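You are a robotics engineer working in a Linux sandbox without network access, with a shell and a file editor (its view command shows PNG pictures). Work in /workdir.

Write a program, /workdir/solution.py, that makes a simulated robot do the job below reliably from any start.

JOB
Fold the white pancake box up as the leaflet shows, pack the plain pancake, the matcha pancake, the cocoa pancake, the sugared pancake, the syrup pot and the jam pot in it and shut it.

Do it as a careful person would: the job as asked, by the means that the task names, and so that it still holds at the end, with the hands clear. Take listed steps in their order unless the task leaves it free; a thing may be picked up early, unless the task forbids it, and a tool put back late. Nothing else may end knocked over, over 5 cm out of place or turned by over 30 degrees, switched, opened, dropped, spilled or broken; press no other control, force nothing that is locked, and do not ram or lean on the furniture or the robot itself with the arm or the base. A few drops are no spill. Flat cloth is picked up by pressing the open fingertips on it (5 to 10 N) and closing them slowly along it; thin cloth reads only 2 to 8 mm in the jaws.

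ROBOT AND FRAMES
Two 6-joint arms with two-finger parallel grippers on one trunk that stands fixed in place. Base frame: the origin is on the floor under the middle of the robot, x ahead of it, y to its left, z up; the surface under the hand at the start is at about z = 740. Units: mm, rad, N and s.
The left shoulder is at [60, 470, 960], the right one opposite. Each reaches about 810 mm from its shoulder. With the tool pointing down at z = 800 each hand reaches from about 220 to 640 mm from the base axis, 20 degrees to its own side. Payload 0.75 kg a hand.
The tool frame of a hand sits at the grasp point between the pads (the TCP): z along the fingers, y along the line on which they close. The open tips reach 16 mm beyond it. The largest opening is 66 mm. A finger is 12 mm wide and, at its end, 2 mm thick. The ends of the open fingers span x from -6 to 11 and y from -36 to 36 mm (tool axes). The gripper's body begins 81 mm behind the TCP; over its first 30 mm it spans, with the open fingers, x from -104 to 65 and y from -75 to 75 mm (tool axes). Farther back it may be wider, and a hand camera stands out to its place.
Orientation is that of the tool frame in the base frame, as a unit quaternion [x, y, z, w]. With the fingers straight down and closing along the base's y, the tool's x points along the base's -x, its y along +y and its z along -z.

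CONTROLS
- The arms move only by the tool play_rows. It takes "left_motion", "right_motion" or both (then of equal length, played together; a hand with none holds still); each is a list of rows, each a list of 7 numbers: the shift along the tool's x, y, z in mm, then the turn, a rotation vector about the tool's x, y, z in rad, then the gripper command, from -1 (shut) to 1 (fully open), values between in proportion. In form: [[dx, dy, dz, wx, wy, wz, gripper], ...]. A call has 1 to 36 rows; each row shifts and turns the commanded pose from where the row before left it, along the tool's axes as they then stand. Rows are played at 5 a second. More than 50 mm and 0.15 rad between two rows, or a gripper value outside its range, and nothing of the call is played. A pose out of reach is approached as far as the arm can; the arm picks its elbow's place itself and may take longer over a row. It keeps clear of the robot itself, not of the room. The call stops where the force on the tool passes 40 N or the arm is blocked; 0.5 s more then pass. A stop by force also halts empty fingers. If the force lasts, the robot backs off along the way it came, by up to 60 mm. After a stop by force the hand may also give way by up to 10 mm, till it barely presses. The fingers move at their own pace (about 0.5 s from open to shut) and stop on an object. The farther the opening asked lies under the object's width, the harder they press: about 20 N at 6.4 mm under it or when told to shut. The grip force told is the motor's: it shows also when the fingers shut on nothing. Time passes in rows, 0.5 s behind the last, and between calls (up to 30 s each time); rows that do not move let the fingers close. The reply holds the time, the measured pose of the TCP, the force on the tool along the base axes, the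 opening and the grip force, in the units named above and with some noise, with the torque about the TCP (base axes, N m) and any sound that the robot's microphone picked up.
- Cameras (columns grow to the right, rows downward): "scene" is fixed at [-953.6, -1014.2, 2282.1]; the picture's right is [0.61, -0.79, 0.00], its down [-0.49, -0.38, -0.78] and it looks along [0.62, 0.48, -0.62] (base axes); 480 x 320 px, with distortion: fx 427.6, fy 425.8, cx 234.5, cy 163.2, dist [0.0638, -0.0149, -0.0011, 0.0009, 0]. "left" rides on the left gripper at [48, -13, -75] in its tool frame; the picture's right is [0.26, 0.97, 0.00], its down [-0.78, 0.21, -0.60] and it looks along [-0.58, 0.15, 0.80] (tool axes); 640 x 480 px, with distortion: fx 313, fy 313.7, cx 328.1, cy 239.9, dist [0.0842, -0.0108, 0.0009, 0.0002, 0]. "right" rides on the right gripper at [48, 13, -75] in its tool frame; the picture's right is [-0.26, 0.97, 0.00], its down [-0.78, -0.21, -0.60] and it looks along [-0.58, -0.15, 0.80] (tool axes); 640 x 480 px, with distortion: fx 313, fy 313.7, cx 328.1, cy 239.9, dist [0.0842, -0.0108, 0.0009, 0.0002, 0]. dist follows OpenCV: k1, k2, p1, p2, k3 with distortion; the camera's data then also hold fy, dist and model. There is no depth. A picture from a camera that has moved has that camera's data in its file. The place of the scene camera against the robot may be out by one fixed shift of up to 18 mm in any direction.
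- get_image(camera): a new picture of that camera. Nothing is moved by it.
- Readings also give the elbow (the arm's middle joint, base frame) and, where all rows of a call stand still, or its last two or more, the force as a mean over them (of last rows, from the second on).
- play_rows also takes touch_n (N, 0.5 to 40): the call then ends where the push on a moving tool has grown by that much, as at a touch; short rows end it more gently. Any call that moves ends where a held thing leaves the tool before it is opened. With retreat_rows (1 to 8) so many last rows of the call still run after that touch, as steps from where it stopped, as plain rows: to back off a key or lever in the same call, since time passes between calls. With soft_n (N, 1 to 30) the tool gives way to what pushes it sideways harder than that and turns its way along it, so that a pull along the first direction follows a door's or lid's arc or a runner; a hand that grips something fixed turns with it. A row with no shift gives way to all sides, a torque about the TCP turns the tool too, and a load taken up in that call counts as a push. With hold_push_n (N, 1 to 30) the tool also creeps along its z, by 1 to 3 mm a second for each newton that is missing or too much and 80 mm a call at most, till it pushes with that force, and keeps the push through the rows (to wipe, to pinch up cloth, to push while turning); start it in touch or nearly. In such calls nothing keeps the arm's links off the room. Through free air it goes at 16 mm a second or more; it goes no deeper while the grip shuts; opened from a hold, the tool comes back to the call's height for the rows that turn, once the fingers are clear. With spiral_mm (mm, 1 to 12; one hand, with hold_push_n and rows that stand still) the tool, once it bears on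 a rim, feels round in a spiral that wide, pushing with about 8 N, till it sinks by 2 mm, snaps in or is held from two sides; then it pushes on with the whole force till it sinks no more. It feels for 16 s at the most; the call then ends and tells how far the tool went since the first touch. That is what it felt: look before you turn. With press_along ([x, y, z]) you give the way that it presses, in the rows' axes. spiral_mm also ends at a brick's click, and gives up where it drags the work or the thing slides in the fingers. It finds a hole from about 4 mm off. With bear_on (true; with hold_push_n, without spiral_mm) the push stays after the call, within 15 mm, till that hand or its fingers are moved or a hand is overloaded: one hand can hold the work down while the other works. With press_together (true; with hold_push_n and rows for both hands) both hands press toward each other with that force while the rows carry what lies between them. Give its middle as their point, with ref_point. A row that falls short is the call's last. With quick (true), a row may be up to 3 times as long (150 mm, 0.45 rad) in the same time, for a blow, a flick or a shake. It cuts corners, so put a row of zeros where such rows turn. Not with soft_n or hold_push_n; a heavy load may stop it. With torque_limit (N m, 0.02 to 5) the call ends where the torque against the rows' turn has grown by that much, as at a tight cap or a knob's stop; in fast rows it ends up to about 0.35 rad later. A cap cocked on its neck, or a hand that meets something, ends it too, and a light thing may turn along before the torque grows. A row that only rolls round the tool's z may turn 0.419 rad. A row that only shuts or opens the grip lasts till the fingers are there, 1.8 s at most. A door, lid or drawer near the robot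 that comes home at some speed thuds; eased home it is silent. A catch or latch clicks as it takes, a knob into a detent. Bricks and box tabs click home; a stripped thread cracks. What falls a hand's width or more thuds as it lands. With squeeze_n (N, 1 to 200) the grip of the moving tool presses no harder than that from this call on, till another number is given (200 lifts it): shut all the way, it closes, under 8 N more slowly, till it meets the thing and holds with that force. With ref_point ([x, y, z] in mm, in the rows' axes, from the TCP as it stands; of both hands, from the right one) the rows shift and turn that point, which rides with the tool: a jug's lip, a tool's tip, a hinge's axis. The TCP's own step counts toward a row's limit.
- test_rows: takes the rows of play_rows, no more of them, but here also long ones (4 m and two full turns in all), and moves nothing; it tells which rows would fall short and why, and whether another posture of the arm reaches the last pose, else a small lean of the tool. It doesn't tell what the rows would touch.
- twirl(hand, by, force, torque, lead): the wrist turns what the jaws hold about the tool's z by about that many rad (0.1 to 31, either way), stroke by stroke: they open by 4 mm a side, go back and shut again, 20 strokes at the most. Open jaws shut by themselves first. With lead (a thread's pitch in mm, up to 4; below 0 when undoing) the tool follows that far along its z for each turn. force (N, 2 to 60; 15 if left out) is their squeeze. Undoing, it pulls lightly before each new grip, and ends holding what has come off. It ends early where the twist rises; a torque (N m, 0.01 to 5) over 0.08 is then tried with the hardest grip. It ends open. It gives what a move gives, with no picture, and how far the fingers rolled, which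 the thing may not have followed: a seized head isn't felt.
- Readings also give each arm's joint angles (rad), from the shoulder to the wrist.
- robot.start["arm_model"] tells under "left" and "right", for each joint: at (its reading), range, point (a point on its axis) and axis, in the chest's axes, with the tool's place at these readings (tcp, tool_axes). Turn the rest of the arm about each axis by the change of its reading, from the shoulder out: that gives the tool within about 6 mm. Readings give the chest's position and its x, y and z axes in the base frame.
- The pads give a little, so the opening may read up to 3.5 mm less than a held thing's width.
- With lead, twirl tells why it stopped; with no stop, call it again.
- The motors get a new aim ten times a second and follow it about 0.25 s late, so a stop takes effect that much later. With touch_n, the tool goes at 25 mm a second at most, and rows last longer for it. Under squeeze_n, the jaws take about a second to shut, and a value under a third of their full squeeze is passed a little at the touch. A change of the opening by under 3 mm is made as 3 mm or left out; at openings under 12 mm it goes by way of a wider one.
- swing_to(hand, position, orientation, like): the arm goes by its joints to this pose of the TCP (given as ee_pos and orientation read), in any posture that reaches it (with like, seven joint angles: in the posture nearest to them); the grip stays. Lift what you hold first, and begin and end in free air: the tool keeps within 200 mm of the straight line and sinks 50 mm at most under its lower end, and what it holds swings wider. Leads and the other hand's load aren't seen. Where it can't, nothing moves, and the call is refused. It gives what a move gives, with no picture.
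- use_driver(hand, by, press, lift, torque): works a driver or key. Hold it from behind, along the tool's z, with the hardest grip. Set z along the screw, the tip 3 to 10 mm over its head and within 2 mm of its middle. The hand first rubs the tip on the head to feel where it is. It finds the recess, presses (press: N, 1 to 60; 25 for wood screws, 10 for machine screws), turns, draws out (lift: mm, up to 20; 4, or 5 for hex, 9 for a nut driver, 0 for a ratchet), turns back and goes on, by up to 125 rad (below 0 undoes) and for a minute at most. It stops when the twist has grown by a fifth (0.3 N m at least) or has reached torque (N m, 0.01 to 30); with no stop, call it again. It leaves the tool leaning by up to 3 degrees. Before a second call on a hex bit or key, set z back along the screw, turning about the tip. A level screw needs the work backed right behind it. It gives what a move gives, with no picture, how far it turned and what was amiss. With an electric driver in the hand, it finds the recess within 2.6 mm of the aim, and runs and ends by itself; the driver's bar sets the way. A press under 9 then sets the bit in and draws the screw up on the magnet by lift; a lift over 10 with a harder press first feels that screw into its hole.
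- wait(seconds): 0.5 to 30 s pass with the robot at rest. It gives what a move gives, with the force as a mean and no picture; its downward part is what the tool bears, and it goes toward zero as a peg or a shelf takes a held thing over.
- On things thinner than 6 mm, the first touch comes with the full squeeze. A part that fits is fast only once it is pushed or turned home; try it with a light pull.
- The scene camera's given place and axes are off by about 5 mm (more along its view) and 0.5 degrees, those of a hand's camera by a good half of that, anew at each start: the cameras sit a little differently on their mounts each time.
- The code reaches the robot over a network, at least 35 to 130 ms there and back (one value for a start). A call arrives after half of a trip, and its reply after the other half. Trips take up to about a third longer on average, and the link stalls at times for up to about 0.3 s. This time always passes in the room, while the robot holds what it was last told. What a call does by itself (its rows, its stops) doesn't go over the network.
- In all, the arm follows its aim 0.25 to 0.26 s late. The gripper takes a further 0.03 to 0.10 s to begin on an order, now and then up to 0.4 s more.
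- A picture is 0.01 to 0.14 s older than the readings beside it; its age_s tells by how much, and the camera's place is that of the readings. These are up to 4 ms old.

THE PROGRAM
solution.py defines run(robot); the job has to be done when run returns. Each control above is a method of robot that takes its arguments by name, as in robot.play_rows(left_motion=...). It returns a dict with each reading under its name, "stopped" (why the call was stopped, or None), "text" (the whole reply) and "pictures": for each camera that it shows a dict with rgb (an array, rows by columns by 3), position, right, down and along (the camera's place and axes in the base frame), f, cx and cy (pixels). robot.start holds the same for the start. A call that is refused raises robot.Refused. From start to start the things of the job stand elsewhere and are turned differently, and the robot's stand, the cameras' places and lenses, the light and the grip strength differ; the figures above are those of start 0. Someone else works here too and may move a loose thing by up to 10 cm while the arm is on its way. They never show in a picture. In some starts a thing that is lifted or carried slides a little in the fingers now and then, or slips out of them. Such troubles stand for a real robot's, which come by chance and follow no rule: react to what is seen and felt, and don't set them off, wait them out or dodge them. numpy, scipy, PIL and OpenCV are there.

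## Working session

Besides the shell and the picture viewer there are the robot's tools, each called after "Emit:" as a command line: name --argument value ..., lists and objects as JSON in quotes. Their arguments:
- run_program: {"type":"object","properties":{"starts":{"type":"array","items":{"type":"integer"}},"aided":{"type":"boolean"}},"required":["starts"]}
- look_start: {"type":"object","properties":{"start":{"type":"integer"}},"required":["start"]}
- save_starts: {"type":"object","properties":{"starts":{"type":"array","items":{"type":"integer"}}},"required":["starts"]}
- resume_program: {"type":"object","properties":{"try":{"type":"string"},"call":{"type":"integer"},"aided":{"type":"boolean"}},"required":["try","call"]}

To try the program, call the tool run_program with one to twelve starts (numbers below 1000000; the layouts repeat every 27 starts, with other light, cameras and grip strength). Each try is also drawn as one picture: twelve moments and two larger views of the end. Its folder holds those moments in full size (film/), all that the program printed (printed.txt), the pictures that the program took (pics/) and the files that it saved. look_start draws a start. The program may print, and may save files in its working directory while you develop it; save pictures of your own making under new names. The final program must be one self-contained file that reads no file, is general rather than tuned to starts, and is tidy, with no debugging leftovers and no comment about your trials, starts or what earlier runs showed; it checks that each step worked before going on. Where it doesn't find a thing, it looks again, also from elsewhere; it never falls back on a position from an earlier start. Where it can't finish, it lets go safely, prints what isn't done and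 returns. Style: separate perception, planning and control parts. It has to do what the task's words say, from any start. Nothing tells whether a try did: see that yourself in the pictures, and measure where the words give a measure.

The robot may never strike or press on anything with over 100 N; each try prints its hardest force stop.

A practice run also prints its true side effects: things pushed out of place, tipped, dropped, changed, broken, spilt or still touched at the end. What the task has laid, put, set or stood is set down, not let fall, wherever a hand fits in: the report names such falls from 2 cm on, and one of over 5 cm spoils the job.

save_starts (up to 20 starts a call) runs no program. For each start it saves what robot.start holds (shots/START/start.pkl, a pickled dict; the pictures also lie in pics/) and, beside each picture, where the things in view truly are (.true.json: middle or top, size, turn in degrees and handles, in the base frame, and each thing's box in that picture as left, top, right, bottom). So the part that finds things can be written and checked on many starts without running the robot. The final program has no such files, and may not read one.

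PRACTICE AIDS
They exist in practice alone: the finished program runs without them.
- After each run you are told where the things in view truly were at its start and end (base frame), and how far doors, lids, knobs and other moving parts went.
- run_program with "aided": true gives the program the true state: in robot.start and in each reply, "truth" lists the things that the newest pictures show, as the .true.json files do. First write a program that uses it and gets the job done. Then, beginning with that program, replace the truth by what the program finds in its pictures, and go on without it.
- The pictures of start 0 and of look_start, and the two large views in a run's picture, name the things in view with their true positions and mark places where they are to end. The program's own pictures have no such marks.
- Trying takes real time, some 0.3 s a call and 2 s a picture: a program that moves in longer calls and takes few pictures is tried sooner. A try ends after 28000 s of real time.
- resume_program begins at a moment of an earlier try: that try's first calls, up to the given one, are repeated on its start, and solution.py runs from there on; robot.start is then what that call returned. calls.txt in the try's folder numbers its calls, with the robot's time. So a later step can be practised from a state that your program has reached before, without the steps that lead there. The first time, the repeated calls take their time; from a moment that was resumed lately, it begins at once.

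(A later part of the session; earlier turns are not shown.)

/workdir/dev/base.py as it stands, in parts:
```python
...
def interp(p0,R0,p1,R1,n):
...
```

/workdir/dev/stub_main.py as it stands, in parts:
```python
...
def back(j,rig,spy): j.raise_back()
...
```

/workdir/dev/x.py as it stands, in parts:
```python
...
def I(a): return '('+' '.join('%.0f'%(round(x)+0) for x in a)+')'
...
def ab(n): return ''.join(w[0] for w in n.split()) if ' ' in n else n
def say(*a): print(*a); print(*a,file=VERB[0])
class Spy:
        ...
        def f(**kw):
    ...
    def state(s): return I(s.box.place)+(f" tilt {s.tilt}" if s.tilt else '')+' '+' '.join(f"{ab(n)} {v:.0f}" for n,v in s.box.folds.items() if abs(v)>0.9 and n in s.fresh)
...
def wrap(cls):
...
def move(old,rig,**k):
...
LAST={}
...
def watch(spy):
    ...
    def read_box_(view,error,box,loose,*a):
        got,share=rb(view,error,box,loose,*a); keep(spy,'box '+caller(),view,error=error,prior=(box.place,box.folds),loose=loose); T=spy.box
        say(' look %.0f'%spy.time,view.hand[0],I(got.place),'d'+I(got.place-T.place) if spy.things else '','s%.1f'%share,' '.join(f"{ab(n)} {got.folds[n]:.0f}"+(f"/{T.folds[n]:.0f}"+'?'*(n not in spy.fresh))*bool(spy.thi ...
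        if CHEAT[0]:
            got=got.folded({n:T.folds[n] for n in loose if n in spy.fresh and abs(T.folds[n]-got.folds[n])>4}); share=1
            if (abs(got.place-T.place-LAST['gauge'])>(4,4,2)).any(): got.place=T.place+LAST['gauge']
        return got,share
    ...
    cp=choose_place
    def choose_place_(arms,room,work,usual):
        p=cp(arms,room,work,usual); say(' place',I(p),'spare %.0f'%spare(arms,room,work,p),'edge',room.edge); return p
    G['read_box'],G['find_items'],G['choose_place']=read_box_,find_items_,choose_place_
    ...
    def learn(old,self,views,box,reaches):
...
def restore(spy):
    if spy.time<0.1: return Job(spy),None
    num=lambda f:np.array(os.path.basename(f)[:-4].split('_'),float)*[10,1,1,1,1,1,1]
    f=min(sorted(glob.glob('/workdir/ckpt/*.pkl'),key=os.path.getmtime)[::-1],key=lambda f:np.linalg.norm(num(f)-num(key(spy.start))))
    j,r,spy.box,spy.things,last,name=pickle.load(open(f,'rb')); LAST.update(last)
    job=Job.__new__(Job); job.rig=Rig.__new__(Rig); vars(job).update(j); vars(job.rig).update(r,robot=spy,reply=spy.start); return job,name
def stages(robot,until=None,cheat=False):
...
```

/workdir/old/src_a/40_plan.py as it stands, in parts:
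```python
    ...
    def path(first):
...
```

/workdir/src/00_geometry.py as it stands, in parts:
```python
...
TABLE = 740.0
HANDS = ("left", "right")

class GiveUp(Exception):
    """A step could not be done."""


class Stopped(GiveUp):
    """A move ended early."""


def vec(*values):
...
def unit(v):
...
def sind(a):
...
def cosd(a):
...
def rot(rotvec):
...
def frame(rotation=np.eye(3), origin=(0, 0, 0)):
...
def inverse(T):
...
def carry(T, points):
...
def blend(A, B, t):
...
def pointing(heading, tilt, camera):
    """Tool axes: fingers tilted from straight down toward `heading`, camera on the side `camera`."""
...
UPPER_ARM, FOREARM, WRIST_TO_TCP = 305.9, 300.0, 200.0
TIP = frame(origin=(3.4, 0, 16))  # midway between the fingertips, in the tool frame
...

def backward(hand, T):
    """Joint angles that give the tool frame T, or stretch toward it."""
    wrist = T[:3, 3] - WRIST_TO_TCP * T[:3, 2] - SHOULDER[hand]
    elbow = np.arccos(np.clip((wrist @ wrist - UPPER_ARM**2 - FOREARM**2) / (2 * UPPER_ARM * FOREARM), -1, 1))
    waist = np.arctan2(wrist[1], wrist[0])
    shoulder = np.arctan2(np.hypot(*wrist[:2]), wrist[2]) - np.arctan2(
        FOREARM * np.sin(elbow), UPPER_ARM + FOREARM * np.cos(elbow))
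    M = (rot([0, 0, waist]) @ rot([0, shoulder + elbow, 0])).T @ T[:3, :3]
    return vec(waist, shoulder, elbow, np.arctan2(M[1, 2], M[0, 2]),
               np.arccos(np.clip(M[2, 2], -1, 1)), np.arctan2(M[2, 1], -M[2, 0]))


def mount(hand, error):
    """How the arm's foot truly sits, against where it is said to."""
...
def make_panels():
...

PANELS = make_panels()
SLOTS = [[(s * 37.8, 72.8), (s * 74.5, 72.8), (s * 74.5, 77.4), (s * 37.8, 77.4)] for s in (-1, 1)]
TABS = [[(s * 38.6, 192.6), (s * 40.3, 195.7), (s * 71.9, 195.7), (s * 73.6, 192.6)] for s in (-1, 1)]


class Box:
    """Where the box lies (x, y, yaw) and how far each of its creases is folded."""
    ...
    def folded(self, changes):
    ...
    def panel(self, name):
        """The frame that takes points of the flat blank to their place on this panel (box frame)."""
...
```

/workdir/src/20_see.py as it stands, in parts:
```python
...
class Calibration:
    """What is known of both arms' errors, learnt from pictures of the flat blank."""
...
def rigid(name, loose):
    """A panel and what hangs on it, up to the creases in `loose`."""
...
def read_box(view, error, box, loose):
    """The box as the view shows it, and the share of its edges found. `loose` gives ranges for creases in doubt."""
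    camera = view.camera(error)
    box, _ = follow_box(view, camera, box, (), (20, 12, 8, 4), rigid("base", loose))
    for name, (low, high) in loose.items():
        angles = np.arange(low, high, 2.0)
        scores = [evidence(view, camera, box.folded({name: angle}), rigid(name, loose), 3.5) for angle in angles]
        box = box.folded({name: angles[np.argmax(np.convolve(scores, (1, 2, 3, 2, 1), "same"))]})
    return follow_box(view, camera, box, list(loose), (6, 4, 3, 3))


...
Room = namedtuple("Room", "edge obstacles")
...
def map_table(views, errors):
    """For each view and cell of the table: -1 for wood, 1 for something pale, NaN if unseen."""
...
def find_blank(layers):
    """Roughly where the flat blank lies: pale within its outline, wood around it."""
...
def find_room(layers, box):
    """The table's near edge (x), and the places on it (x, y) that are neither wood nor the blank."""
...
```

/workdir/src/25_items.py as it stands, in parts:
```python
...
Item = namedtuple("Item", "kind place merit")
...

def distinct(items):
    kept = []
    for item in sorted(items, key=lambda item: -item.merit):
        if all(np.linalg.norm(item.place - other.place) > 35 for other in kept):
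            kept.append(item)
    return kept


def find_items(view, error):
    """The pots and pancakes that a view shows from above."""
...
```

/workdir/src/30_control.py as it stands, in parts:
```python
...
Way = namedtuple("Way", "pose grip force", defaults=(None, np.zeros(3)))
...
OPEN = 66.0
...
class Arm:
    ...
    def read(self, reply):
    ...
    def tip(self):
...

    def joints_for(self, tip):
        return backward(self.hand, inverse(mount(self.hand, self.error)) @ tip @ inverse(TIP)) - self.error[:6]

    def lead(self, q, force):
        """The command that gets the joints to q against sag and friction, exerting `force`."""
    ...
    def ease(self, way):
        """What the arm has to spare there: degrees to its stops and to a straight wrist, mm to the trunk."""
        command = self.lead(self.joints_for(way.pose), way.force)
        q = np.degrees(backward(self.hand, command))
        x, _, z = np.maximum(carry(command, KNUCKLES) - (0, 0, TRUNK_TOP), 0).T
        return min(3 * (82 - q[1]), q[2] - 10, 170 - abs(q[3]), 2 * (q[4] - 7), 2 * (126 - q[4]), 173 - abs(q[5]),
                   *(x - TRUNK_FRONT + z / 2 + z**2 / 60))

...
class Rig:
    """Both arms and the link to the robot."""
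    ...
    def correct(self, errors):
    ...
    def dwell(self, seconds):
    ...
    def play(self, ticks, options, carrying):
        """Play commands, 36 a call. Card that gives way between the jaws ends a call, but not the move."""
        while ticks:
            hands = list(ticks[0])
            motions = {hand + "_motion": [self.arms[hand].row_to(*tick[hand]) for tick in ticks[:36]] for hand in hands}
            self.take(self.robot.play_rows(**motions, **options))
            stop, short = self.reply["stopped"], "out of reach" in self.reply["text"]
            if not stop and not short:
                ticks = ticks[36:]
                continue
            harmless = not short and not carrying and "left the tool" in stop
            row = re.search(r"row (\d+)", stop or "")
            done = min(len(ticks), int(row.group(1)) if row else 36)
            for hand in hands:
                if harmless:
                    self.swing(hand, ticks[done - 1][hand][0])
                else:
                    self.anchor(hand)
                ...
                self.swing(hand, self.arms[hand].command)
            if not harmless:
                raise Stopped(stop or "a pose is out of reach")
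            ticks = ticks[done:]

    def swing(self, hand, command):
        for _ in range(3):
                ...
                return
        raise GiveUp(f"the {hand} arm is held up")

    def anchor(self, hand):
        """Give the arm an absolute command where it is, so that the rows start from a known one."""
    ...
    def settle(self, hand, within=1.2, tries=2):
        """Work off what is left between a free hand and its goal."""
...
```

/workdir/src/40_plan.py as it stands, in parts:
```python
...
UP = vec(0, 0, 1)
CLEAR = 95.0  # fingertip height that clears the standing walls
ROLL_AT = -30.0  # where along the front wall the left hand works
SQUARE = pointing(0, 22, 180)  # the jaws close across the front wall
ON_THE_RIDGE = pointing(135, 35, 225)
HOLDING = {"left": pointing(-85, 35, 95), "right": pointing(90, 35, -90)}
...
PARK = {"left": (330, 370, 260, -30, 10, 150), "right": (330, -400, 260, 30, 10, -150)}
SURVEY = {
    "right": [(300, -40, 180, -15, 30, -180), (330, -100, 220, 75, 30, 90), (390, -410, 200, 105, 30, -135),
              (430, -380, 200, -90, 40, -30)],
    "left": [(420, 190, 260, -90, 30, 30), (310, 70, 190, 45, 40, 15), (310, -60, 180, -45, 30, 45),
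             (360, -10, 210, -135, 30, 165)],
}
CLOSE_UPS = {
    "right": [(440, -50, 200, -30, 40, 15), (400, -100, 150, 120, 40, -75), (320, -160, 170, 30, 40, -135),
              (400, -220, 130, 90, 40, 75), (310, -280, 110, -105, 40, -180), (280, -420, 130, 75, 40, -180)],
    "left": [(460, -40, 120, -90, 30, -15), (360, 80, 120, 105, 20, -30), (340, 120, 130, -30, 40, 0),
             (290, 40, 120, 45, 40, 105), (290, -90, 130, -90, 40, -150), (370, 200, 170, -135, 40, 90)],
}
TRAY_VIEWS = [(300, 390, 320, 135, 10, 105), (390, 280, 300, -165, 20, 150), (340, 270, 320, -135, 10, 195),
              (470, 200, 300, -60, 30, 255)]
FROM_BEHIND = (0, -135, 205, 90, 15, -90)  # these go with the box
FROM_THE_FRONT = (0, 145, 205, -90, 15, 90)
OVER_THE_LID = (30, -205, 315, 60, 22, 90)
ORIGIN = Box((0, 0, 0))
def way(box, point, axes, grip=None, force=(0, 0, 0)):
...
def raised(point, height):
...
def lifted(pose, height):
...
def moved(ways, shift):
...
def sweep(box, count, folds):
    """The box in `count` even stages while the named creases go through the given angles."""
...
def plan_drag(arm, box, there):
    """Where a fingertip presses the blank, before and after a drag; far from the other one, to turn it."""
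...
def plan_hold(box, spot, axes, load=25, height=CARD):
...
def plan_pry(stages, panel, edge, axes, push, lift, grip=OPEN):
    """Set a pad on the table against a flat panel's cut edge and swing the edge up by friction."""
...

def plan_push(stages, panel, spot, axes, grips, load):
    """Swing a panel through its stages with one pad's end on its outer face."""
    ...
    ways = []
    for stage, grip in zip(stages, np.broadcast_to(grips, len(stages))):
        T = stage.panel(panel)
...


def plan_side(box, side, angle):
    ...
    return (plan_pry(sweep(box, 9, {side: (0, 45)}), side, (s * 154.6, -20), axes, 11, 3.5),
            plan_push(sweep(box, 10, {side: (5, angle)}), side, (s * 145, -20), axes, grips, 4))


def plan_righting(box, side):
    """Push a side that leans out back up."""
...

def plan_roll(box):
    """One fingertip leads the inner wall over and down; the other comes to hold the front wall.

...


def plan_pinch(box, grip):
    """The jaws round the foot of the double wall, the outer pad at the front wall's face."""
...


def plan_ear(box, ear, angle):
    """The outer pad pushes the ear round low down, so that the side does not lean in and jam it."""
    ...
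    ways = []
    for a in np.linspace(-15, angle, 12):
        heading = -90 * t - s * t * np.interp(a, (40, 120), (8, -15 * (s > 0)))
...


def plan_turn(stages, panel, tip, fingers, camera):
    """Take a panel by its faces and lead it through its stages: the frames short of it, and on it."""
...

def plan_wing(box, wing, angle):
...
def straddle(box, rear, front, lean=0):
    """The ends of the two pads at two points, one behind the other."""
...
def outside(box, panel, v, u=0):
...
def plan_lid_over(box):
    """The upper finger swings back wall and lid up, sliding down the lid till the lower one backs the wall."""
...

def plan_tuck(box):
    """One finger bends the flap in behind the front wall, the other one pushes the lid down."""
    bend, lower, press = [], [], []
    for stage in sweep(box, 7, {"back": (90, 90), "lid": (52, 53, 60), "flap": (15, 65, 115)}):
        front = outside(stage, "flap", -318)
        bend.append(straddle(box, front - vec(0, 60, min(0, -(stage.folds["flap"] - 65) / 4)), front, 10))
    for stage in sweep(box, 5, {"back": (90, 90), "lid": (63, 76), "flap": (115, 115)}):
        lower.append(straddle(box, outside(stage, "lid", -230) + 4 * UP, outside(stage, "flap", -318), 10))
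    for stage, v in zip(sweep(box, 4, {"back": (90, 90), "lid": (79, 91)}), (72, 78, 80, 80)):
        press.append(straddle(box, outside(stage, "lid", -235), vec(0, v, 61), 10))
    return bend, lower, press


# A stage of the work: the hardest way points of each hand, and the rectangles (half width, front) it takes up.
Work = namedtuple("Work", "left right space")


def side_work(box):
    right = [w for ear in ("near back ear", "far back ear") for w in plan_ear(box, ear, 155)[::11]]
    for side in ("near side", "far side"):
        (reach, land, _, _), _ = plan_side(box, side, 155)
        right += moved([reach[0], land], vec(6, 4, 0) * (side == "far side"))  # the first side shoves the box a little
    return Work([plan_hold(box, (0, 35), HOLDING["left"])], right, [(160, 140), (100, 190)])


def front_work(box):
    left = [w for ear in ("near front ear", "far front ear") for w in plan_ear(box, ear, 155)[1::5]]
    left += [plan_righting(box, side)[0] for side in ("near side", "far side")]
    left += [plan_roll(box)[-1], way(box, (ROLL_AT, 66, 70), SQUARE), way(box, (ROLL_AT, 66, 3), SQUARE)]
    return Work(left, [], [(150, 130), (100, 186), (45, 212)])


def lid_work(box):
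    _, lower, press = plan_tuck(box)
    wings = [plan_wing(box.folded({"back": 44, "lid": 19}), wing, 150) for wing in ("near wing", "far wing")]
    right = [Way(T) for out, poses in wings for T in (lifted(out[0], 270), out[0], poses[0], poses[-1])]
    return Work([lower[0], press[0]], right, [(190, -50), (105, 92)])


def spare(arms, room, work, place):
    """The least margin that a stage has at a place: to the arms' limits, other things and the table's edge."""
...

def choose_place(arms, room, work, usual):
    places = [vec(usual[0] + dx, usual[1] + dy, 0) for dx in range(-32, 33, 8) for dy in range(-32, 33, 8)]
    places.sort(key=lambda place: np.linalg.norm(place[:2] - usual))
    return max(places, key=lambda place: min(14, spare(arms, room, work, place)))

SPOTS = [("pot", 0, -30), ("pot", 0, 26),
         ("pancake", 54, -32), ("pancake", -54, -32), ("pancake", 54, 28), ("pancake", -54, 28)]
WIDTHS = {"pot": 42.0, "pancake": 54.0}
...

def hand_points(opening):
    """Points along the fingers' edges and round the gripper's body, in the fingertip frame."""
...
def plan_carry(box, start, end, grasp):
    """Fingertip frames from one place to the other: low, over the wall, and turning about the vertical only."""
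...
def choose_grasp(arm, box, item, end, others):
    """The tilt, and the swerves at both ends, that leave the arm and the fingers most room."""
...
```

```bash
cd /workdir; cp -r src old/src_b; cat > src/50_job.py <<'E'


# ======================================================================================
# The job
# ======================================================================================

# The creases that are in doubt at each stage, with the angles they may have.
SIDE_FOLDS = {**dict.fromkeys(SIDES, (-4, 115)), **dict.fromkeys(BACK_EARS + FRONT_EARS, (-45, 10))}
BACK_EAR_FOLDS = {**dict.fromkeys(SIDES, (50, 115)), **dict.fromkeys(BACK_EARS, (-45, 125))}
FRONT_EAR_FOLDS = {**dict.fromkeys(SIDES, (50, 115)), **dict.fromkeys(FRONT_EARS, (-45, 125))}
FRONT_FOLDS = {"front": (-4, 100), "top": (-4, 100), "inner": (-10, 110), **FRONT_EAR_FOLDS}
LID_FOLDS = {"back": (-4, 96), "lid": (-10, 100), "flap": (-50, 100), **dict.fromkeys(WINGS, (-20, 115))}


class Job:
    def __init__(self, robot):
        self.rig = Rig(robot)
        self.calibration = Calibration()
        self.box = self.room = None
        self.items = []
        self.way_back = []

    # ---- Moves and looks that all steps use ----

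    def go(self, hand, ways, step=25, **options):
        self.rig.move(step=step, **{hand: ways}, **options)

    def rise(self, hand, height=CLEAR):
        """Take the load off and go straight up."""
        pose = self.rig.arms[hand].goal.pose
        return [Way(pose), Way(lifted(pose, height))]

    def reach(self, hand, ways, height=CLEAR):
        """Go up, over and down through the way points."""
        self.go(hand, self.rise(hand, height) + [Way(lifted(ways[0].pose, height), ways[0].grip)] + ways)

    def stand(self, hand, station, box=ORIGIN):
        there = way(box, station[:3], pointing(*station[3:]), OPEN)
        height = OVERHEAD if hand == "right" and self.box and self.box.folds["back"] > 10 else CLEAR
        self.go(hand, self.rise(hand, height) + [there], 40)

    def tour(self, hand, stations):
        views = []
        for station in stations:
            self.stand(hand, station)
            views.append(self.rig.view(hand))
        return views

    def locate(self, hand, loose, station):
        """Find the box from a station, or else from above and beside it. Gives the view that showed it."""
        for shift in ((0, 0, 0), (-40, 0, 50), (30, 0, 30)):
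            self.stand(hand, (*np.add(station[:3], shift), *station[3:]), self.box)
            view = self.rig.view(hand)
            for method in (read_box, seek_box):
                box, share = method(view, self.rig.arms[hand].error, self.box, loose)
                if share > 0.42:
                    self.box = box
                    return view
        raise Setback("the box is not to be made out")

    def look(self, hand, loose, station):
        """Read the creases of a box that ought to lie where it did."""
        before = self.box.place
        self.locate(hand, loose, station)
        if (abs(self.box.place - before) > (14, 14, 6)).any():
            raise Setback("the box has moved")

    def hold(self, hand, press):
        """Set the shut fingertips down and bear on what they meet."""
        self.reach(hand, moved([Way(press.pose, 0)], 12 * UP))
        self.go(hand, [Way(press.pose), press], 4)

    def brace(self, hand, force):
        """The holding hand's goal, pushing sideways with `force`."""
        goal = self.rig.arms[hand].goal
        return goal._replace(force=raised(force, goal.force[2]))

    def pry(self, hand, holder, plan):
        reach, land, touch, swing = plan
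        self.reach(hand, reach)
        self.go(hand, [land], 3)
        felt = UP * np.clip((self.rig.arms[hand].tip - touch[0].pose)[2, 3], -3, 2)
        touch, swing = moved(touch, felt), moved(swing, felt)
        self.go(hand, touch, 3)
        self.rig.move(step=12, **{hand: swing, holder: [self.brace(holder, -0.7 * swing[0].force)]})
        off = lifted(reach[-1].pose, swing[-1].pose[2, 3] - TABLE)
        self.rig.move(**{hand: [Way(swing[-1].pose), Way(off)], holder: [self.brace(holder, np.zeros(3))]})

    def crease(self, name, bend, angle, most, least):
        """Bend a panel to `angle`, then farther up to `most`, till it is seen to rest at about `least` or more."""
        for allowance in (0, 0, 2, 4):
            if self.box.folds[name] >= least - allowance:
                return
            bend(name, angle)
            if self.box.folds[name] > least - 25:
                angle = min(angle + (least + 2 - self.box.folds[name]) / 0.65, most)
        if self.box.folds[name] < least - 6:
            raise Setback(f"the {name} does not stay folded")

    def retreat(self):
        """Put back what is carried, let go and draw both hands clear."""
        if self.way_back and self.rig.arms["left"].width > 25:
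            self.reach("left", self.way_back, 80)
        self.way_back = []
        for hand in ("right", "left"):
            arm = self.rig.arms[hand]
            slack = Way(arm.tip, min(OPEN, arm.width + 14))
            self.go(hand, 3 * [slack] + [Way(arm.tip @ frame(origin=(0, 0, -45)))], 12, squeeze=200)
            self.stand(hand, PARK[hand])

    def attempt(self, step):
        """Do a step; after a setback, clear the hands and take it up again from what is seen."""
        for _ in range(3):
            try:
                return step(self)
            except Setback:
                self.retreat()
        return step(self)

    # ---- The blank ----

    def survey(self, stations):
        """Find the flat blank and learn the arms' errors from it."""
        for _ in range(2):
            views = []
            for hand in stations:
                views += self.tour(hand, stations[hand])
                self.stand(hand, PARK[hand])
            rough = find_blank(map_table(views, self.calibration.errors))
            self.box = self.calibration.learn(views, rough, (60, 45, 30, 20, 12, 8, 5, 3, 3))
            if self.box:
                self.rig.correct(self.calibration.errors)
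                return views
            stations = {hand: SURVEY[hand] + CLOSE_UPS[hand] for hand in SURVEY}
        raise Setback("the flat box is not to be found")

    def drag(self, place):
        there, paths = Box(place, self.box.folds), {}
        for hand, arm in self.rig.arms.items():
            start, end = plan_drag(arm, self.box, there)
            self.hold(hand, Way(start, 0, -12 * UP))
            felt = UP * np.clip((arm.tip - start)[2, 3], -6, 6)
            force = 5 * unit(end[:3, 3] - start[:3, 3] + 1e-6) - 12 * UP
            paths[hand] = moved([Way(blend(start, end, t), 0, force) for t in np.linspace(0, 1, 20)], felt)
        self.rig.move(**paths)
        for _ in range(2):
            self.rig.move(**{hand: moved([arm.goal], raised((paths[hand][-1].pose - arm.tip)[:3, 3], 0))
                             for hand, arm in self.rig.arms.items()})
        self.rig.move(**{hand: [Way(path[-1].pose), Way(lifted(path[-1].pose, CLEAR))] for hand, path in paths.items()})
        self.box = there
        self.locate("right", {}, FROM_BEHIND)

    def bring(self, work):
        """Drag the box to where the hands can do a stage of the work."""
        place = choose_place(self.rig.arms, self.room, work)
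        best = min(14, spare(self.rig.arms, self.room, work, place))
        for attempt in range(5):
            enough = min(best / 2, best - 4) - 1.5 * attempt
            if abs(self.box.place[2]) < 8 and spare(self.rig.arms, self.room, work, self.box.place) > enough:
                return
            self.drag(place)
        raise Setback("the box does not come within reach")

    def prepare(self, hand, loose, work, spot):
        """Get the box ready for a hand's work, with the other hand holding it down at `spot`."""
        holder, station = ("right", FROM_THE_FRONT) if hand == "left" else ("left", FROM_BEHIND)
        self.locate(hand, loose, station)
        self.bring(work)
        self.stand(hand, station, self.box)
        self.hold(holder, plan_hold(self.box, spot, HOLDING[holder]))
        self.look(hand, {}, station)

    def lay_out(self):
        for hand in HANDS:
            self.rig.anchor(hand)
        self.stand("left", PARK["left"])
        views = self.survey({**SURVEY, "left": SURVEY["left"] + TRAY_VIEWS[1:3]})
        self.room = find_room(map_table(views, self.calibration.errors), self.box)
        self.bring(side_work())
        self.stand("left", PARK["left"])
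        self.survey(CLOSE_UPS)

    # ---- Sides and ears ----

    def bend_side(self, name, angle):
        plan, ways = plan_side(self.box, name, angle)
        if self.box.folds[name] < 10:
            self.pry("right", "left", plan)
        else:
            self.reach("right", plan[0])
        self.go("right", plan[0][-1:] + ways, 10)
        self.rig.dwell(20)
        self.go("right", [Way(w.pose) for w in ways[:2:-1]], 15)
        self.look("right", SIDE_FOLDS, FROM_BEHIND)

    def fold_sides(self):
        self.prepare("right", SIDE_FOLDS, side_work(), (0, 35))
        for name in SIDES:
            self.crease(name, self.bend_side, 151, 157, 86)

    def bend_ear(self, name, angle):
        hand, *sight = (("left", FRONT_EAR_FOLDS, FROM_THE_FRONT) if name in FRONT_EARS else
                        ("right", BACK_EAR_FOLDS, FROM_BEHIND))
        ways = plan_ear(self.box, name, angle)
        self.reach(hand, ways[:1])
        self.go(hand, ways, 12)
        self.rig.dwell(12)
        self.go(hand, ways[:4:-1], 15)
        self.look(hand, *sight)

    def fold_back_ears(self):
        self.prepare("right", BACK_EAR_FOLDS, back_ear_work(), (0, 55))
        for name in BACK_EARS:
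            self.crease(name, self.bend_ear, 152, 168, 82)

    def fold_front_ears(self):
        self.prepare("left", FRONT_EAR_FOLDS, front_work(), (15, -45))
        for name in FRONT_EARS:
            self.crease(name, self.bend_ear, 152, 168, 82)

    # ---- The front wall ----

    def right_sides(self):
        """Folding the ears tips the sides outward; the front wall needs them upright."""
        for name in SIDES:
            ways = plan_righting(self.box, name)
            self.reach("left", ways[:1], 130)
            self.go("left", ways + 3 * ways[-1:] + ways[:1], 8)

    def raise_front(self, _, angle):
        plan, ways, away = plan_front(self.box, angle)
        self.pry("left", "right", plan)
        self.go("left", plan[0][-1:] + ways, 10)
        self.go("left", [Way(w.pose) for w in ways[:2:-1]] + [away], 15)
        self.look("left", FRONT_FOLDS, BEFORE_THE_FRONT)

    def roll_front(self):
        ways = plan_roll(self.box)
        low = plan_pinch(self.box, 36)
        self.reach("left", ways[:1], 130)
        self.go("left", ways[:-10], 15)
        self.go("left", ways[-10:-5], 10)
        self.go("left", ways[-5:], 10)
        self.go("left", 2 * [low._replace(force=-5 * UP)] + [low], 6)
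        self.box = self.box.folded({**dict.fromkeys((*SIDES, *FRONT_EARS, "front"), 88), "top": 65, "inner": 80})
        self.look("right", {}, FROM_BEHIND)

    def seat_tabs(self):
        """One hand pinches the tabs over their slots, the other one presses on the ridge of the double wall."""
        def press(load):
            return plan_hold(self.box, (40, 78), ON_THE_RIDGE, load, 56)

        def pinch(*grips, **options):
            self.go("left", [plan_pinch(self.box, grip) for grip in grips], **options)

        self.hold("right", press(8))
        pinch(30, 24, 18, 12, 6)
        for load in (26, 28, 30, 32, 32):
            pinch(0, 0, 0, 0, 0)
            if self.rig.arms["left"].width > 10.5:
                for force in (12, -20, 0):
                    self.go("left", [plan_pinch(self.box, 0)._replace(force=force * UP)])
            pinch(0, 0, squeeze=6)
            self.go("right", [press(load)])
            pinch(13, 13, 13, squeeze=200)
            if self.rig.arms["right"].tip[2, 3] < TABLE + 48:
                self.look("right", {}, FROM_BEHIND)
                self.hold("right", press(5))
            if self.rig.clicks >= 2:
                break
            self.go("right", [press(5)])
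        else:
            raise Setback("the tabs do not click")
        pinch(36, 36)
        self.go("right", [press(28)])
        self.rig.dwell(15)
        self.box = self.box.folded(dict.fromkeys((*SIDES, *FRONT_EARS, "top", "inner"), 89.5))
        self.look("right", {"front": (40, 100)}, FROM_BEHIND)

    def fold_front(self):
        self.prepare("left", FRONT_FOLDS, front_wall_work(), (15, -45))
        if self.box.folds["front"] < 80 or self.rig.clicks < 2:
            self.crease("front", self.raise_front, 92, 92, 25)
            self.right_sides()
            self.roll_front()
            self.seat_tabs()
        if self.box.folds["front"] < 80:
            raise Setback("the tabs do not hold")
        self.box = self.box.folded(dict.fromkeys((*SIDES, *FRONT_EARS, "front", "top", "inner"), 89.5))

    # ---- Back wall and lid ----

    def grip_front(self):
        """Unless it has done so, the left hand takes the front wall and sets the box where the lid is worked on."""
        arm = self.rig.arms["left"]
        if arm.goal.grip == 0 and arm.width > 4:
            return
        self.locate("right", LID_FOLDS, OVER_THE_LID)
        self.reach("left", [plan_grip(self.box, 40)])
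        self.go("left", 2 * [plan_grip(self.box, 0)])
        if not 4 < arm.width < 14:
            raise Setback("the front wall is not in the jaws")
        self.box = Box(choose_place(self.rig.arms, self.room, lid_work()), self.box.folds)
        self.go("left", [plan_grip(self.box, 0)], 15)
        self.go("left", [arm.goal._replace(force=-8 * UP)])
        self.look("right", {}, OVER_THE_LID)

    def raise_back(self, _, angle):
        """Tip the box over its front edge, get a finger under the flap and lift."""
        level, tipped, (behind, under), ways = plan_back(self.box, angle)
        self.reach("right", [behind])
        self.go("left", [level, tipped], 4)
        self.go("right", [under])
        self.go("left", [level, level._replace(force=-8 * UP)], 4)
        self.go("right", ways, 20)
        self.rig.dwell(25)
        self.go("right", ways[:2:-1])
        self.look("right", LID_FOLDS, OVER_THE_LID)

    def fold_back(self):
        self.grip_front()
        self.crease("back", self.raise_back, 88, 88, 30)

    def turn(self, name, angle):
        plan, seconds = (plan_flap, 0.5) if name == "flap" else (plan_wing, 15)
        out, poses = plan(self.box, name, angle)
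        self.reach("right", [Way(out[0], 64), Way(poses[0])], OVERHEAD)
        self.go("right", 2 * [Way(poses[0], 0)])
        self.go("right", [Way(pose) for pose in poses], 14)
        self.rig.dwell(seconds)
        self.go("right", [Way(pose) for pose in poses[:5:-1]] + 2 * [Way(poses[6], 40)] + [Way(out[6])], 14)
        self.look("right", LID_FOLDS, OVER_THE_LID)

    def fold_lid(self):
        """The flap is folded only so far that it will still spring against the inner wall and keep the lid shut."""
        self.grip_front()
        for name in WINGS:
            self.crease(name, self.turn, 152, 162, 78)
        self.crease("flap", self.turn, 108, 125, 42)
        self.stand("right", PARK["right"])
        self.go("left", 2 * [Way(self.rig.arms["left"].goal.pose, 40)])

    # ---- Packing ----

    def sight(self, view):
        """The things that a view shows; they take the place of those that were known there."""
        seen = find_items(view, self.rig.arms["left"].error)
        self.items = seen + [item for item in self.items if not near(seen, item.place, 35)]
        return seen

    def search(self, kind):
        """Look for the things that are not packed, from more places till one of that kind is among them."""
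        self.items = [item for item in self.items if is_packed(self.box, item)]
        for stations in (TRAY_VIEWS, WIDER_VIEWS):
            error = self.rig.arms["left"].error
            found = distinct([item for view in self.tour("left", stations) for item in find_items(view, error)])
            self.items += [item for item in found if not near(self.items, item.place, 35)]
            self.sight(self.locate("left", LID_FOLDS, OVER_THE_BOX))
            if waiting(self.box, self.items, kind):
                return

    def pick(self, item, end, grasp):
        """Close in on a thing, looking twice, and take it. Where it was, or None if it is no longer there."""
        arm, opening = self.rig.arms["left"], min(OPEN, WIDTHS[item.kind] + 16)
        self.reach("left", [Way(lifted(plan_carry(self.box, item.place, end, grasp)[0], 70), opening)])
        for within, height in ((20, 27), (5, 0)):
            self.rig.settle("left")
            self.items = [other for other in self.items if other is not item]
            seen = near(self.sight(self.rig.view("left")), item.place, within)
            if not seen or seen[0].kind != item.kind:
                return None
            item = seen[0]
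            pose = plan_carry(self.box, item.place, end, grasp)[0]
            self.go("left", [Way(lifted(pose, arm.goal.pose[2, 3] - TABLE - 10)), Way(lifted(pose, height))], 8)
        self.items = [other for other in self.items if other is not item]
        self.rig.settle("left", 2)
        self.go("left", 4 * [Way(pose, 0)], squeeze=3)
        if abs(arm.width - WIDTHS[item.kind] + 3) > 7:
            self.go("left", 2 * [Way(pose, opening)])
            return None
        self.way_back = [Way(pose)]
        return item.place

    def put(self, kind, spot):
        """Take the handiest thing of that kind to a spot in the box."""
        arm, end = self.rig.arms["left"], carry(self.box.pose, (*spot, 0))[:2]
        item, grasp = choose_item(arm, self.box, self.items, kind, end)
        start = self.pick(item, end, grasp)
        if start is None:
            self.search(kind)
            return
        poses = plan_carry(self.box, start, end, grasp)
        self.go("left", [Way(T) for T in poses[1:-1]], 15, carrying=True)
        self.rig.settle("left")
        if arm.width < 25:
            raise Setback(f"a {kind} has slipped out")
        self.go("left", [Way(poses[-1])], 6)
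        self.way_back = []
        self.go("left", 2 * [Way(poses[-1], WIDTHS[kind] + 8)] + [Way(poses[-2])], 10)
        self.items.append(Item(kind, end, 0))

    def pack(self):
        for _ in range(2 * len(SPOTS)):
            self.sight(self.locate("left", LID_FOLDS, OVER_THE_BOX))
            free = [(kind, spot) for kind, spot in SPOTS if not any(fills(self.box, item, kind, spot) for item in self.items)]
            if not free:
                self.go("left", self.rise("left"), squeeze=200)
                return
            if waiting(self.box, self.items, free[0][0]):
                self.put(*free[0])
            else:
                self.search(free[0][0])
        raise Setback("not everything is in the box")

    # ---- Shutting ----

    def shut(self):
        self.locate("left", LID_FOLDS, OVER_THE_BOX)
        box = self.box
        over, (approach, bend, lower, press) = plan_lid_over(box), plan_tuck(box)
        push = box.pose[:3, :3] @ (0, -5, 0)
        self.hold("left", plan_hold(box, (-30, 78), pointing(-90, 50, 180), 15, 56))
        self.reach("right", moved(over[:1], 12 * push) + over[:9], OVERHEAD)
        self.go("right", over[9:], 8)
        self.go("left", approach)
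        self.go("left", bend[:5], 6)
        self.rig.move(step=6, left=[w._replace(force=push) for w in bend[5:]],
                      right=[over[-1]._replace(force=-push * k) for k in (0.3, 0.6, 1)])
        self.go("left", [w._replace(force=push) for w in lower], 6)
        self.rig.move(step=6, left=press + [press[-1]._replace(force=-12 * UP)], right=over[-1:])
        self.rig.dwell(20)
        self.go("left", self.rise("left", 120), 10)
        self.go("right", moved(over[-1:], 12 * push + 20 * UP), 10)
        self.stand("right", PARK["right"])
        self.box = box.folded(dict.fromkeys(LID_FOLDS, 90))
        self.locate("left", {"back": LID_FOLDS["back"], "lid": LID_FOLDS["lid"]}, OVER_THE_BOX)
        if self.box.folds["back"] + self.box.folds["lid"] < 174:
            raise Setback("the lid does not stay shut")


STEPS = [("laying the flat box ready", Job.lay_out), ("the sides", Job.fold_sides),
         ("the back ears", Job.fold_back_ears), ("the front ears", Job.fold_front_ears),
         ("the front wall", Job.fold_front), ("the back wall", Job.fold_back), ("wings and flap", Job.fold_lid),
         ("packing", Job.pack), ("shutting the lid", Job.shut)]


def run(robot):
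    job, todo = Job(robot), list(STEPS)
    try:
        while todo:
            job.attempt(todo[0][1])
            todo.pop(0)
        print("The box is folded, packed and shut.")
    except (Setback, robot.Refused) as trouble:
        print(f"Given up: {trouble}. Not done: {', '.join(name for name, _ in todo)}.")
    try:
        job.retreat()
    except (Setback, robot.Refused) as trouble:
        print(f"The hands could not be drawn clear: {trouble}.")
E
python3 - <<'E'
p='src/00_geometry.py'; s=open(p).read()
s=s.replace('''class GiveUp(Exception):
    """A step could not be done."""


class Stopped(GiveUp):
    """A move ended early."""
''','''class Setback(Exception):
    """A move ended early, or a step did not come out as planned."""
''')
s=s.replace('''def backward(hand, T):
    """Joint angles that give the tool frame T, or stretch toward it."""''','''def backward(hand, T, straightest=1.0):
    """Joint angles that give the tool frame T, or stretch toward it till the elbow's cosine is `straightest`."""''')
s=s.replace('''    elbow = np.arccos(np.clip((wrist @ wrist - UPPER_ARM**2 - FOREARM**2) / (2 * UPPER_ARM * FOREARM), -1, 1))
''','''    cosine = (wrist @ wrist - UPPER_ARM**2 - FOREARM**2) / (2 * UPPER_ARM * FOREARM)
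    elbow = np.arccos(np.clip(cosine, -1, straightest))
''')
s=s.replace('''PANELS = make_panels()
''','''PANELS = make_panels()
SIDES = ("near side", "far side")
BACK_EARS = ("far back ear", "near back ear")
FRONT_EARS = ("far front ear", "near front ear")
WINGS = ("near wing", "far wing")
''')
open(p,'w').write(s)
p='src/30_control.py'; s=open(p).read()
s=s.replace("raise Stopped(","raise Setback(").replace("raise GiveUp(","raise Setback(")
s=s.replace('''    def joints_for(self, tip):
        return backward(self.hand, inverse(mount(self.hand, self.error)) @ tip @ inverse(TIP)) - self.error[:6]
''','''    def joints_for(self, tip):
        tool = inverse(mount(self.hand, self.error)) @ tip @ inverse(TIP)
        return backward(self.hand, tool, cosd(10)) - self.error[:6]
''')
s=s.replace("q[2] - 10, 170","1.5 * (q[2] - 14), 170")
open(p,'w').write(s)
p='src/20_see.py'; s=open(p).read()
s=s.replace('(20, 12, 8, 4), rigid("base"','(20, 12, 8, 8, 4), rigid("base"').replace("list(loose), (6, 4, 3, 3))","list(loose), (8, 8, 8, 8, 6, 4, 3, 3))")
open(p,'w').write(s)
p='src/25_items.py'; s=open(p).read()
s=s.replace('''def distinct(items):''','''def near(items, place, within):
    return [item for item in items if np.linalg.norm(item.place - place) < within]


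def distinct(items):''').replace("if all(np.linalg.norm(item.place - other.place) > 35 for other in kept):","if not near(kept, item.place, 35):")
open(p,'w').write(s)
p='src/40_plan.py'; s=open(p).read()
s=s.replace("ROLL_AT =","OVERHEAD = 270.0  # and the open lid\nROLL_AT =")
s=s.replace("FROM_BEHIND = (","WIDER_VIEWS = [(420, 400, 300, 0, 10, 180), (470, 230, 280, -20, 15, 165), (400, 130, 280, -60, 15, 120),\n               (330, 150, 280, -90, 15, 45)]\nFROM_BEHIND = (")
s=s.replace("OVER_THE_LID = (30, -205, 315, 60, 22, 90)","BEFORE_THE_FRONT = (0, 220, 230, -90, 15, 90)\nOVER_THE_BOX = (-40, 70, 180, 0, 8, 90)\nOVER_THE_LID = (30, -210, 315, 65, 30, 90)")
s=s.replace("axes, grips, 4))","axes, grips, np.linspace(1, 10, 10)))")
s=s.replace("def plan_push(stages, panel, spot, axes, grips, load):","def plan_push(stages, panel, spot, axes, grips, loads):").replace("for stage, grip in zip(stages, np.broadcast_to(grips, len(stages))):","for stage, grip, load in zip(stages, np.broadcast_to(grips, len(stages)), np.broadcast_to(loads, len(stages))):")
s=s.replace("np.linspace(-15, angle, 12)","np.linspace(min(box.folds[ear], 0) - 12, angle, 13)")
a=s.index("def plan_roll"); b=s.index("def plan_pinch")
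s=s[:a]+'''def plan_front(box, angle):
    """Pry the inner wall's edge up, push the front wall up by it, and go back."""
    axes = pointing(-90, 35, 180)
    pried = sweep(box, 9, {"top": (0, 20, 40, 60), "inner": (0, 14, 14, 14)})
    pushed = sweep(box, 10, {"front": (0, angle), "top": [5] + 9 * [40], "inner": [0] + 9 * [7]})
    return (plan_pry(pried, "inner", (20, 192.6), pointing(-90, 25, 180), 8, 3, 28),
            plan_push(pushed, "inner", (20, 178), axes, 40, 2), way(box, (20, 215, 60), axes))


def plan_roll(box):
    """One fingertip leads the inner wall over and down; the other comes to hold the front wall.

    The front wall is kept short of upright: past that it swings the ears in under the inner wall.
    A wall that is curled already is first set up by that other fingertip.
    """
    def span(lead, other, push=(0, 0, 0)):
        _, dv, dz = other - lead
        tilt = np.degrees(np.arctan2(-dz, dv))
        axes = pointing(-90, tilt, 180) @ rot([0, -np.radians(np.interp(tilt, (0, 35), (22, 0))), 0])
        return way(box, (lead + other) / 2, axes, np.hypot(dv, dz), push)

    ways = []
    for front, curl in zip(np.interp(range(16), (0, 5, 11, 15), (25, 80, 83, 88)),
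                           np.interp(range(16), (0, 5, 10, 15), (24, 50, 95, 142))):
        T = box.folded({"front": front, "top": curl / 2, "inner": curl / 2}).panel("inner")
        lead = carry(T, (ROLL_AT, 180, 0))
        other = vec(ROLL_AT, 87, 14) if curl > 100 else lead + 64 * vec(0, cosd(35), -sind(35))
        ways.append(span(lead, other, 3 * T[:3, 2] * ((0, 0, 1) if curl > 60 else bool(ways))))
    if box.folds["top"] + box.folds["inner"] < 70:
        return [way(box, (ROLL_AT, 215, 60), pointing(-90, 35, 180), 40)] + ways
    heels = [outside(stage, "front", 102, ROLL_AT) for stage in sweep(box, 7, {"front": (box.folds["front"] - 10, 84)})]
    rising = [span(heel + OPEN * vec(0, -cosd(50), sind(50)), heel) for heel in heels]
    return [Way(rising[0].pose @ frame(origin=(0, 0, -70)), OPEN)] + rising + ways[-5:]


'''+s[b:]
s=s.replace('''def plan_turn(''','''def plan_grip(box, grip):
    return way(box, (-15, 78, 26), SQUARE, grip)


def plan_back(box, angle):
    """The holding hand level and tipped; the other one's ways in under the flap, and up with it."""
    level, edge = plan_grip(box, 0), box.pose @ frame(origin=(0, 83, 0))
    tipped = Way(edge @ frame(rot([np.radians(-13), 0, 0])) @ inverse(edge) @ level.pose)
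    axes = pointing(90, 45, 180)
    stages = sweep(box, 13, {"back": (5, 45, angle, angle), "lid": (0, 10, 12, 41), "flap": (0, 3, 3, 3)})
    return (level, tipped, [way(box, (0, v, 15), axes, 0) for v in (-350, -310)],
            plan_push(stages, "flap", (0, -312), axes, 0, 0))


def plan_turn(''',1)
a=s.index("def plan_tuck"); b=s.index("def spare")
s=s[:a]+'''def plan_tuck(box):
    """One finger bends the flap in behind the front wall, the other one pushes the lid down."""
    bend, lower, press = [], [], []
    lids = np.maximum((52, 53, 60, 63), min(box.folds["lid"], 70))
    for stage in sweep(box, 7, {"back": (90, 90), "lid": lids[:3], "flap": (15, 65, 115)}):
        front = outside(stage, "flap", -318)
        bend.append(straddle(box, front - vec(0, 60, min(0, -(stage.folds["flap"] - 65) / 4)), front, 10))
    for stage in sweep(box, 5, {"back": (90, 90), "lid": (lids[3], 76), "flap": (115, 115)}):
        lower.append(straddle(box, outside(stage, "lid", -230) + 4 * UP, outside(stage, "flap", -318), 10))
    for stage, v in zip(sweep(box, 4, {"back": (90, 90), "lid": (79, 91)}), (72, 78, 80, 80)):
        press.append(straddle(box, outside(stage, "lid", -235), vec(0, v, 61), 10))
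    approach = [way(box, (0, 110, z), pointing(-90, tilt, 180)) for z, tilt in ((80, 40), (180, 20))]
    return approach + moved(bend[:1], 25 * UP) + bend[:1], bend, lower, press


# A stage of the work: the hardest way points of each hand, the rectangles (half width, front) that the box
# takes up, and the place (x, y) that suits arms without errors.
Work = namedtuple("Work", "left right space usual")


def ear_ways(ears):
    return [w for ear in ears for w in plan_ear(ORIGIN.folded({ear: -12}), ear, 155)[::6]]


def back_ear_work():
    return Work([plan_hold(ORIGIN, (0, 55), HOLDING["left"])], ear_ways(BACK_EARS), [(130, 140), (100, 190)], (400, -125))


def side_work():
    right = ear_ways(BACK_EARS)
    for side in SIDES:
        (reach, land, _, _), _ = plan_side(ORIGIN, side, 155)
        right += moved([reach[0], land], vec(6, 4, 0) * (side == "far side"))  # the first side shoves the box a little
    return Work([plan_hold(ORIGIN, (0, 35), HOLDING["left"])], right, [(160, 140), (100, 190)], (410, -135))


def front_wall_work():
    left = [plan_righting(ORIGIN, side)[0] for side in SIDES]
    left += [plan_roll(ORIGIN)[-1], *(way(ORIGIN, (ROLL_AT, 66, z), SQUARE) for z in (3, 70))]
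    right = [way(ORIGIN, (40, 78, z), ON_THE_RIDGE) for z in (50, CLEAR)]
    return Work(left, right, [(150, 130), (100, 186), (45, 212)], (390, -120))


def front_work():
    work = front_wall_work()
    return work._replace(left=work.left + ear_ways(FRONT_EARS))


def lid_work():
    _, _, lower, press = plan_tuck(ORIGIN)
    wings = [plan_wing(ORIGIN.folded({"back": 44, "lid": 18}), wing, 150) for wing in WINGS]
    right = [Way(T) for out, poses in wings for T in (lifted(out[0], 240), out[0], poses[0], poses[-1])]
    return Work([lower[0], press[0]], right, [(190, -50), (105, 92)], (360, -20))


'''+s[b:]
s=s.replace('''def choose_place(arms, room, work, usual):
    places = [vec(usual[0] + dx, usual[1] + dy, 0) for dx in range(-32, 33, 8) for dy in range(-32, 33, 8)]
    places.sort(key=lambda place: np.linalg.norm(place[:2] - usual))''','''def choose_place(arms, room, work):
    places = [vec(*work.usual, 0) + (dx, dy, 0) for dx in range(-32, 33, 8) for dy in range(-32, 33, 8)]
    places.sort(key=lambda place: np.linalg.norm(place[:2] - work.usual))''')
s=s.replace('''SPOTS = [("pot", 0, -30), ("pot", 0, 26),
         ("pancake", 54, -32), ("pancake", -54, -32), ("pancake", 54, 28), ("pancake", -54, 28)]''','''SPOTS = [("pot", (0, -30)), ("pot", (0, 26))] + [("pancake", (u, v)) for v in (-32, 28) for u in (54, -54)]''')
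s=s.replace('''def hand_points(''','''def fills(box, item, kind, spot):
    return item.kind == kind and np.linalg.norm(carry(box.pose, (*spot, 0))[:2] - item.place) < 14


def is_packed(box, item):
    return any(fills(box, item, *spot) for spot in SPOTS)


def waiting(box, items, kind):
    return [item for item in items if item.kind == kind and not is_packed(box, item)]


def hand_points(''',1)
s+='''

def choose_item(arm, box, items, kind, end):
    """The thing to take next, and its grasp. One that lies astray in the box comes first."""
    options = []
    for item in waiting(box, items, kind):
        cost, grasp = choose_grasp(arm, box, item, end, [other for other in items if other is not item])
        options.append(((not near([item], box.place[:2], 100), cost), item, grasp))
    return min(options, key=lambda option: option[0])[1:]
'''
open(p,'w').write(s)
p='dev/x.py'; s=open(p).read()
s=s.replace("GiveUp","Setback").replace("def choose_place_(arms,room,work,usual):","def choose_place_(arms,room,work):").replace("cp(arms,room,work,usual); say(","cp(arms,room,work); (lambda *a:print(*a,file=VERB[0]))(")
s=s.replace("            f(job)\n","            job.attempt(f)\n")
s=s.replace("LAST={}\n","""LAST={}
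@wrap(Job)
def retreat(old,self):
    e=sys.exc_info()[1]
    if e: say('SETBACK %.0f'%self.rig.robot.time,str(e)[:60],[f.name+':%d'%f.lineno for f in traceback.extract_tb(e.__traceback__) if '50_job' in f.filename and f.name not in('attempt','go')],self.rig.robot.state())
    old(self)
@wrap(Job)
def drag(old,self,place): say(' drag',I(self.box.place),'>',I(place)); old(self,place)
""",1)
s=s.replace("vars(job).update(j);","vars(job).update({'items':[],'way_back':[],**j});")
s=s.replace("""        say(' look %.0f'%spy.time,""","""        odd=[n for n in loose if spy.things and abs(got.folds[n]-T.folds[n])>(12 if n in('top','inner','flap') else 5)]
        if odd or share<0.5 or (spy.things and (abs(got.place-T.place-LAST['gauge'])>(4,4,2)).any()): print(' odd %.0f'%spy.time,view.hand[0],'d'+I(got.place-T.place-LAST['gauge']) if spy.things else '','s%.2f'%share,*[f"{ab(n)} {got.folds[n]:.0f}/{T.folds[n]:.0f}"+'?'*(n not in spy.fresh) for n in odd])
        (lambda *a:print(*a,file=VERB[0]))(' look %.0f'%spy.time,""")
s=s.replace("@wrap(Job)\ndef drag","""@wrap(Job)
def crease(old,self,name,bend,*a):
    log=[]
    def b(n,angle): bend(n,angle); log.append('%.0f>%.0f'%(angle,self.box.folds[n]))
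    try: old(self,name,b,*a)
    finally: say(' c',ab(name),*log)
@wrap(Job)
def drag""",1)
open(p,'w').write(s)
p='dev/lg'; s=open(p).read()
s=s.replace("ck=[]","ck=[]; cr=[]").replace("        if not(skip","        if l.startswith(' c '): cr.append(l[3:]); continue\n        if not(skip").replace("    print(*ck)","    print(*cr,sep=', '); print(*ck)")
open(p,'w').write(s)
E
cat > dev/t15.py <<'E'
from t11 import *
room=Room(200,np.zeros((0,2)))
for w in (side_work,back_ear_work,front_work,front_wall_work,lid_work):
    t=time.time(); W=w(); p=choose_place(A,room,W); print(w.__name__,p,'%.0f'%spare(A,room,W,p),I([spare(A,room,W,q) for q in ((410,-135,0),(416,-140,2),(390,-120,0),(387,-116,0))]),'%.1fs'%(time.time()-t))
E
cd dev; python3 t15.py
```

```text
side_work [ 410. -143.    0.] 12 (12 -2 -8 -11) 0.2s
back_ear_work [ 400. -125.    0.] 30 (31 30 28 28) 0.1s
front_work [ 390. -120.    0.] 16 (11 -5 16 16) 0.2s
front_wall_work [ 390. -120.    0.] 33 (13 -5 33 33) 0.1s
lid_work [360. -20.   0.] 16 (-8 -8 -8 -4) 0.2s
```

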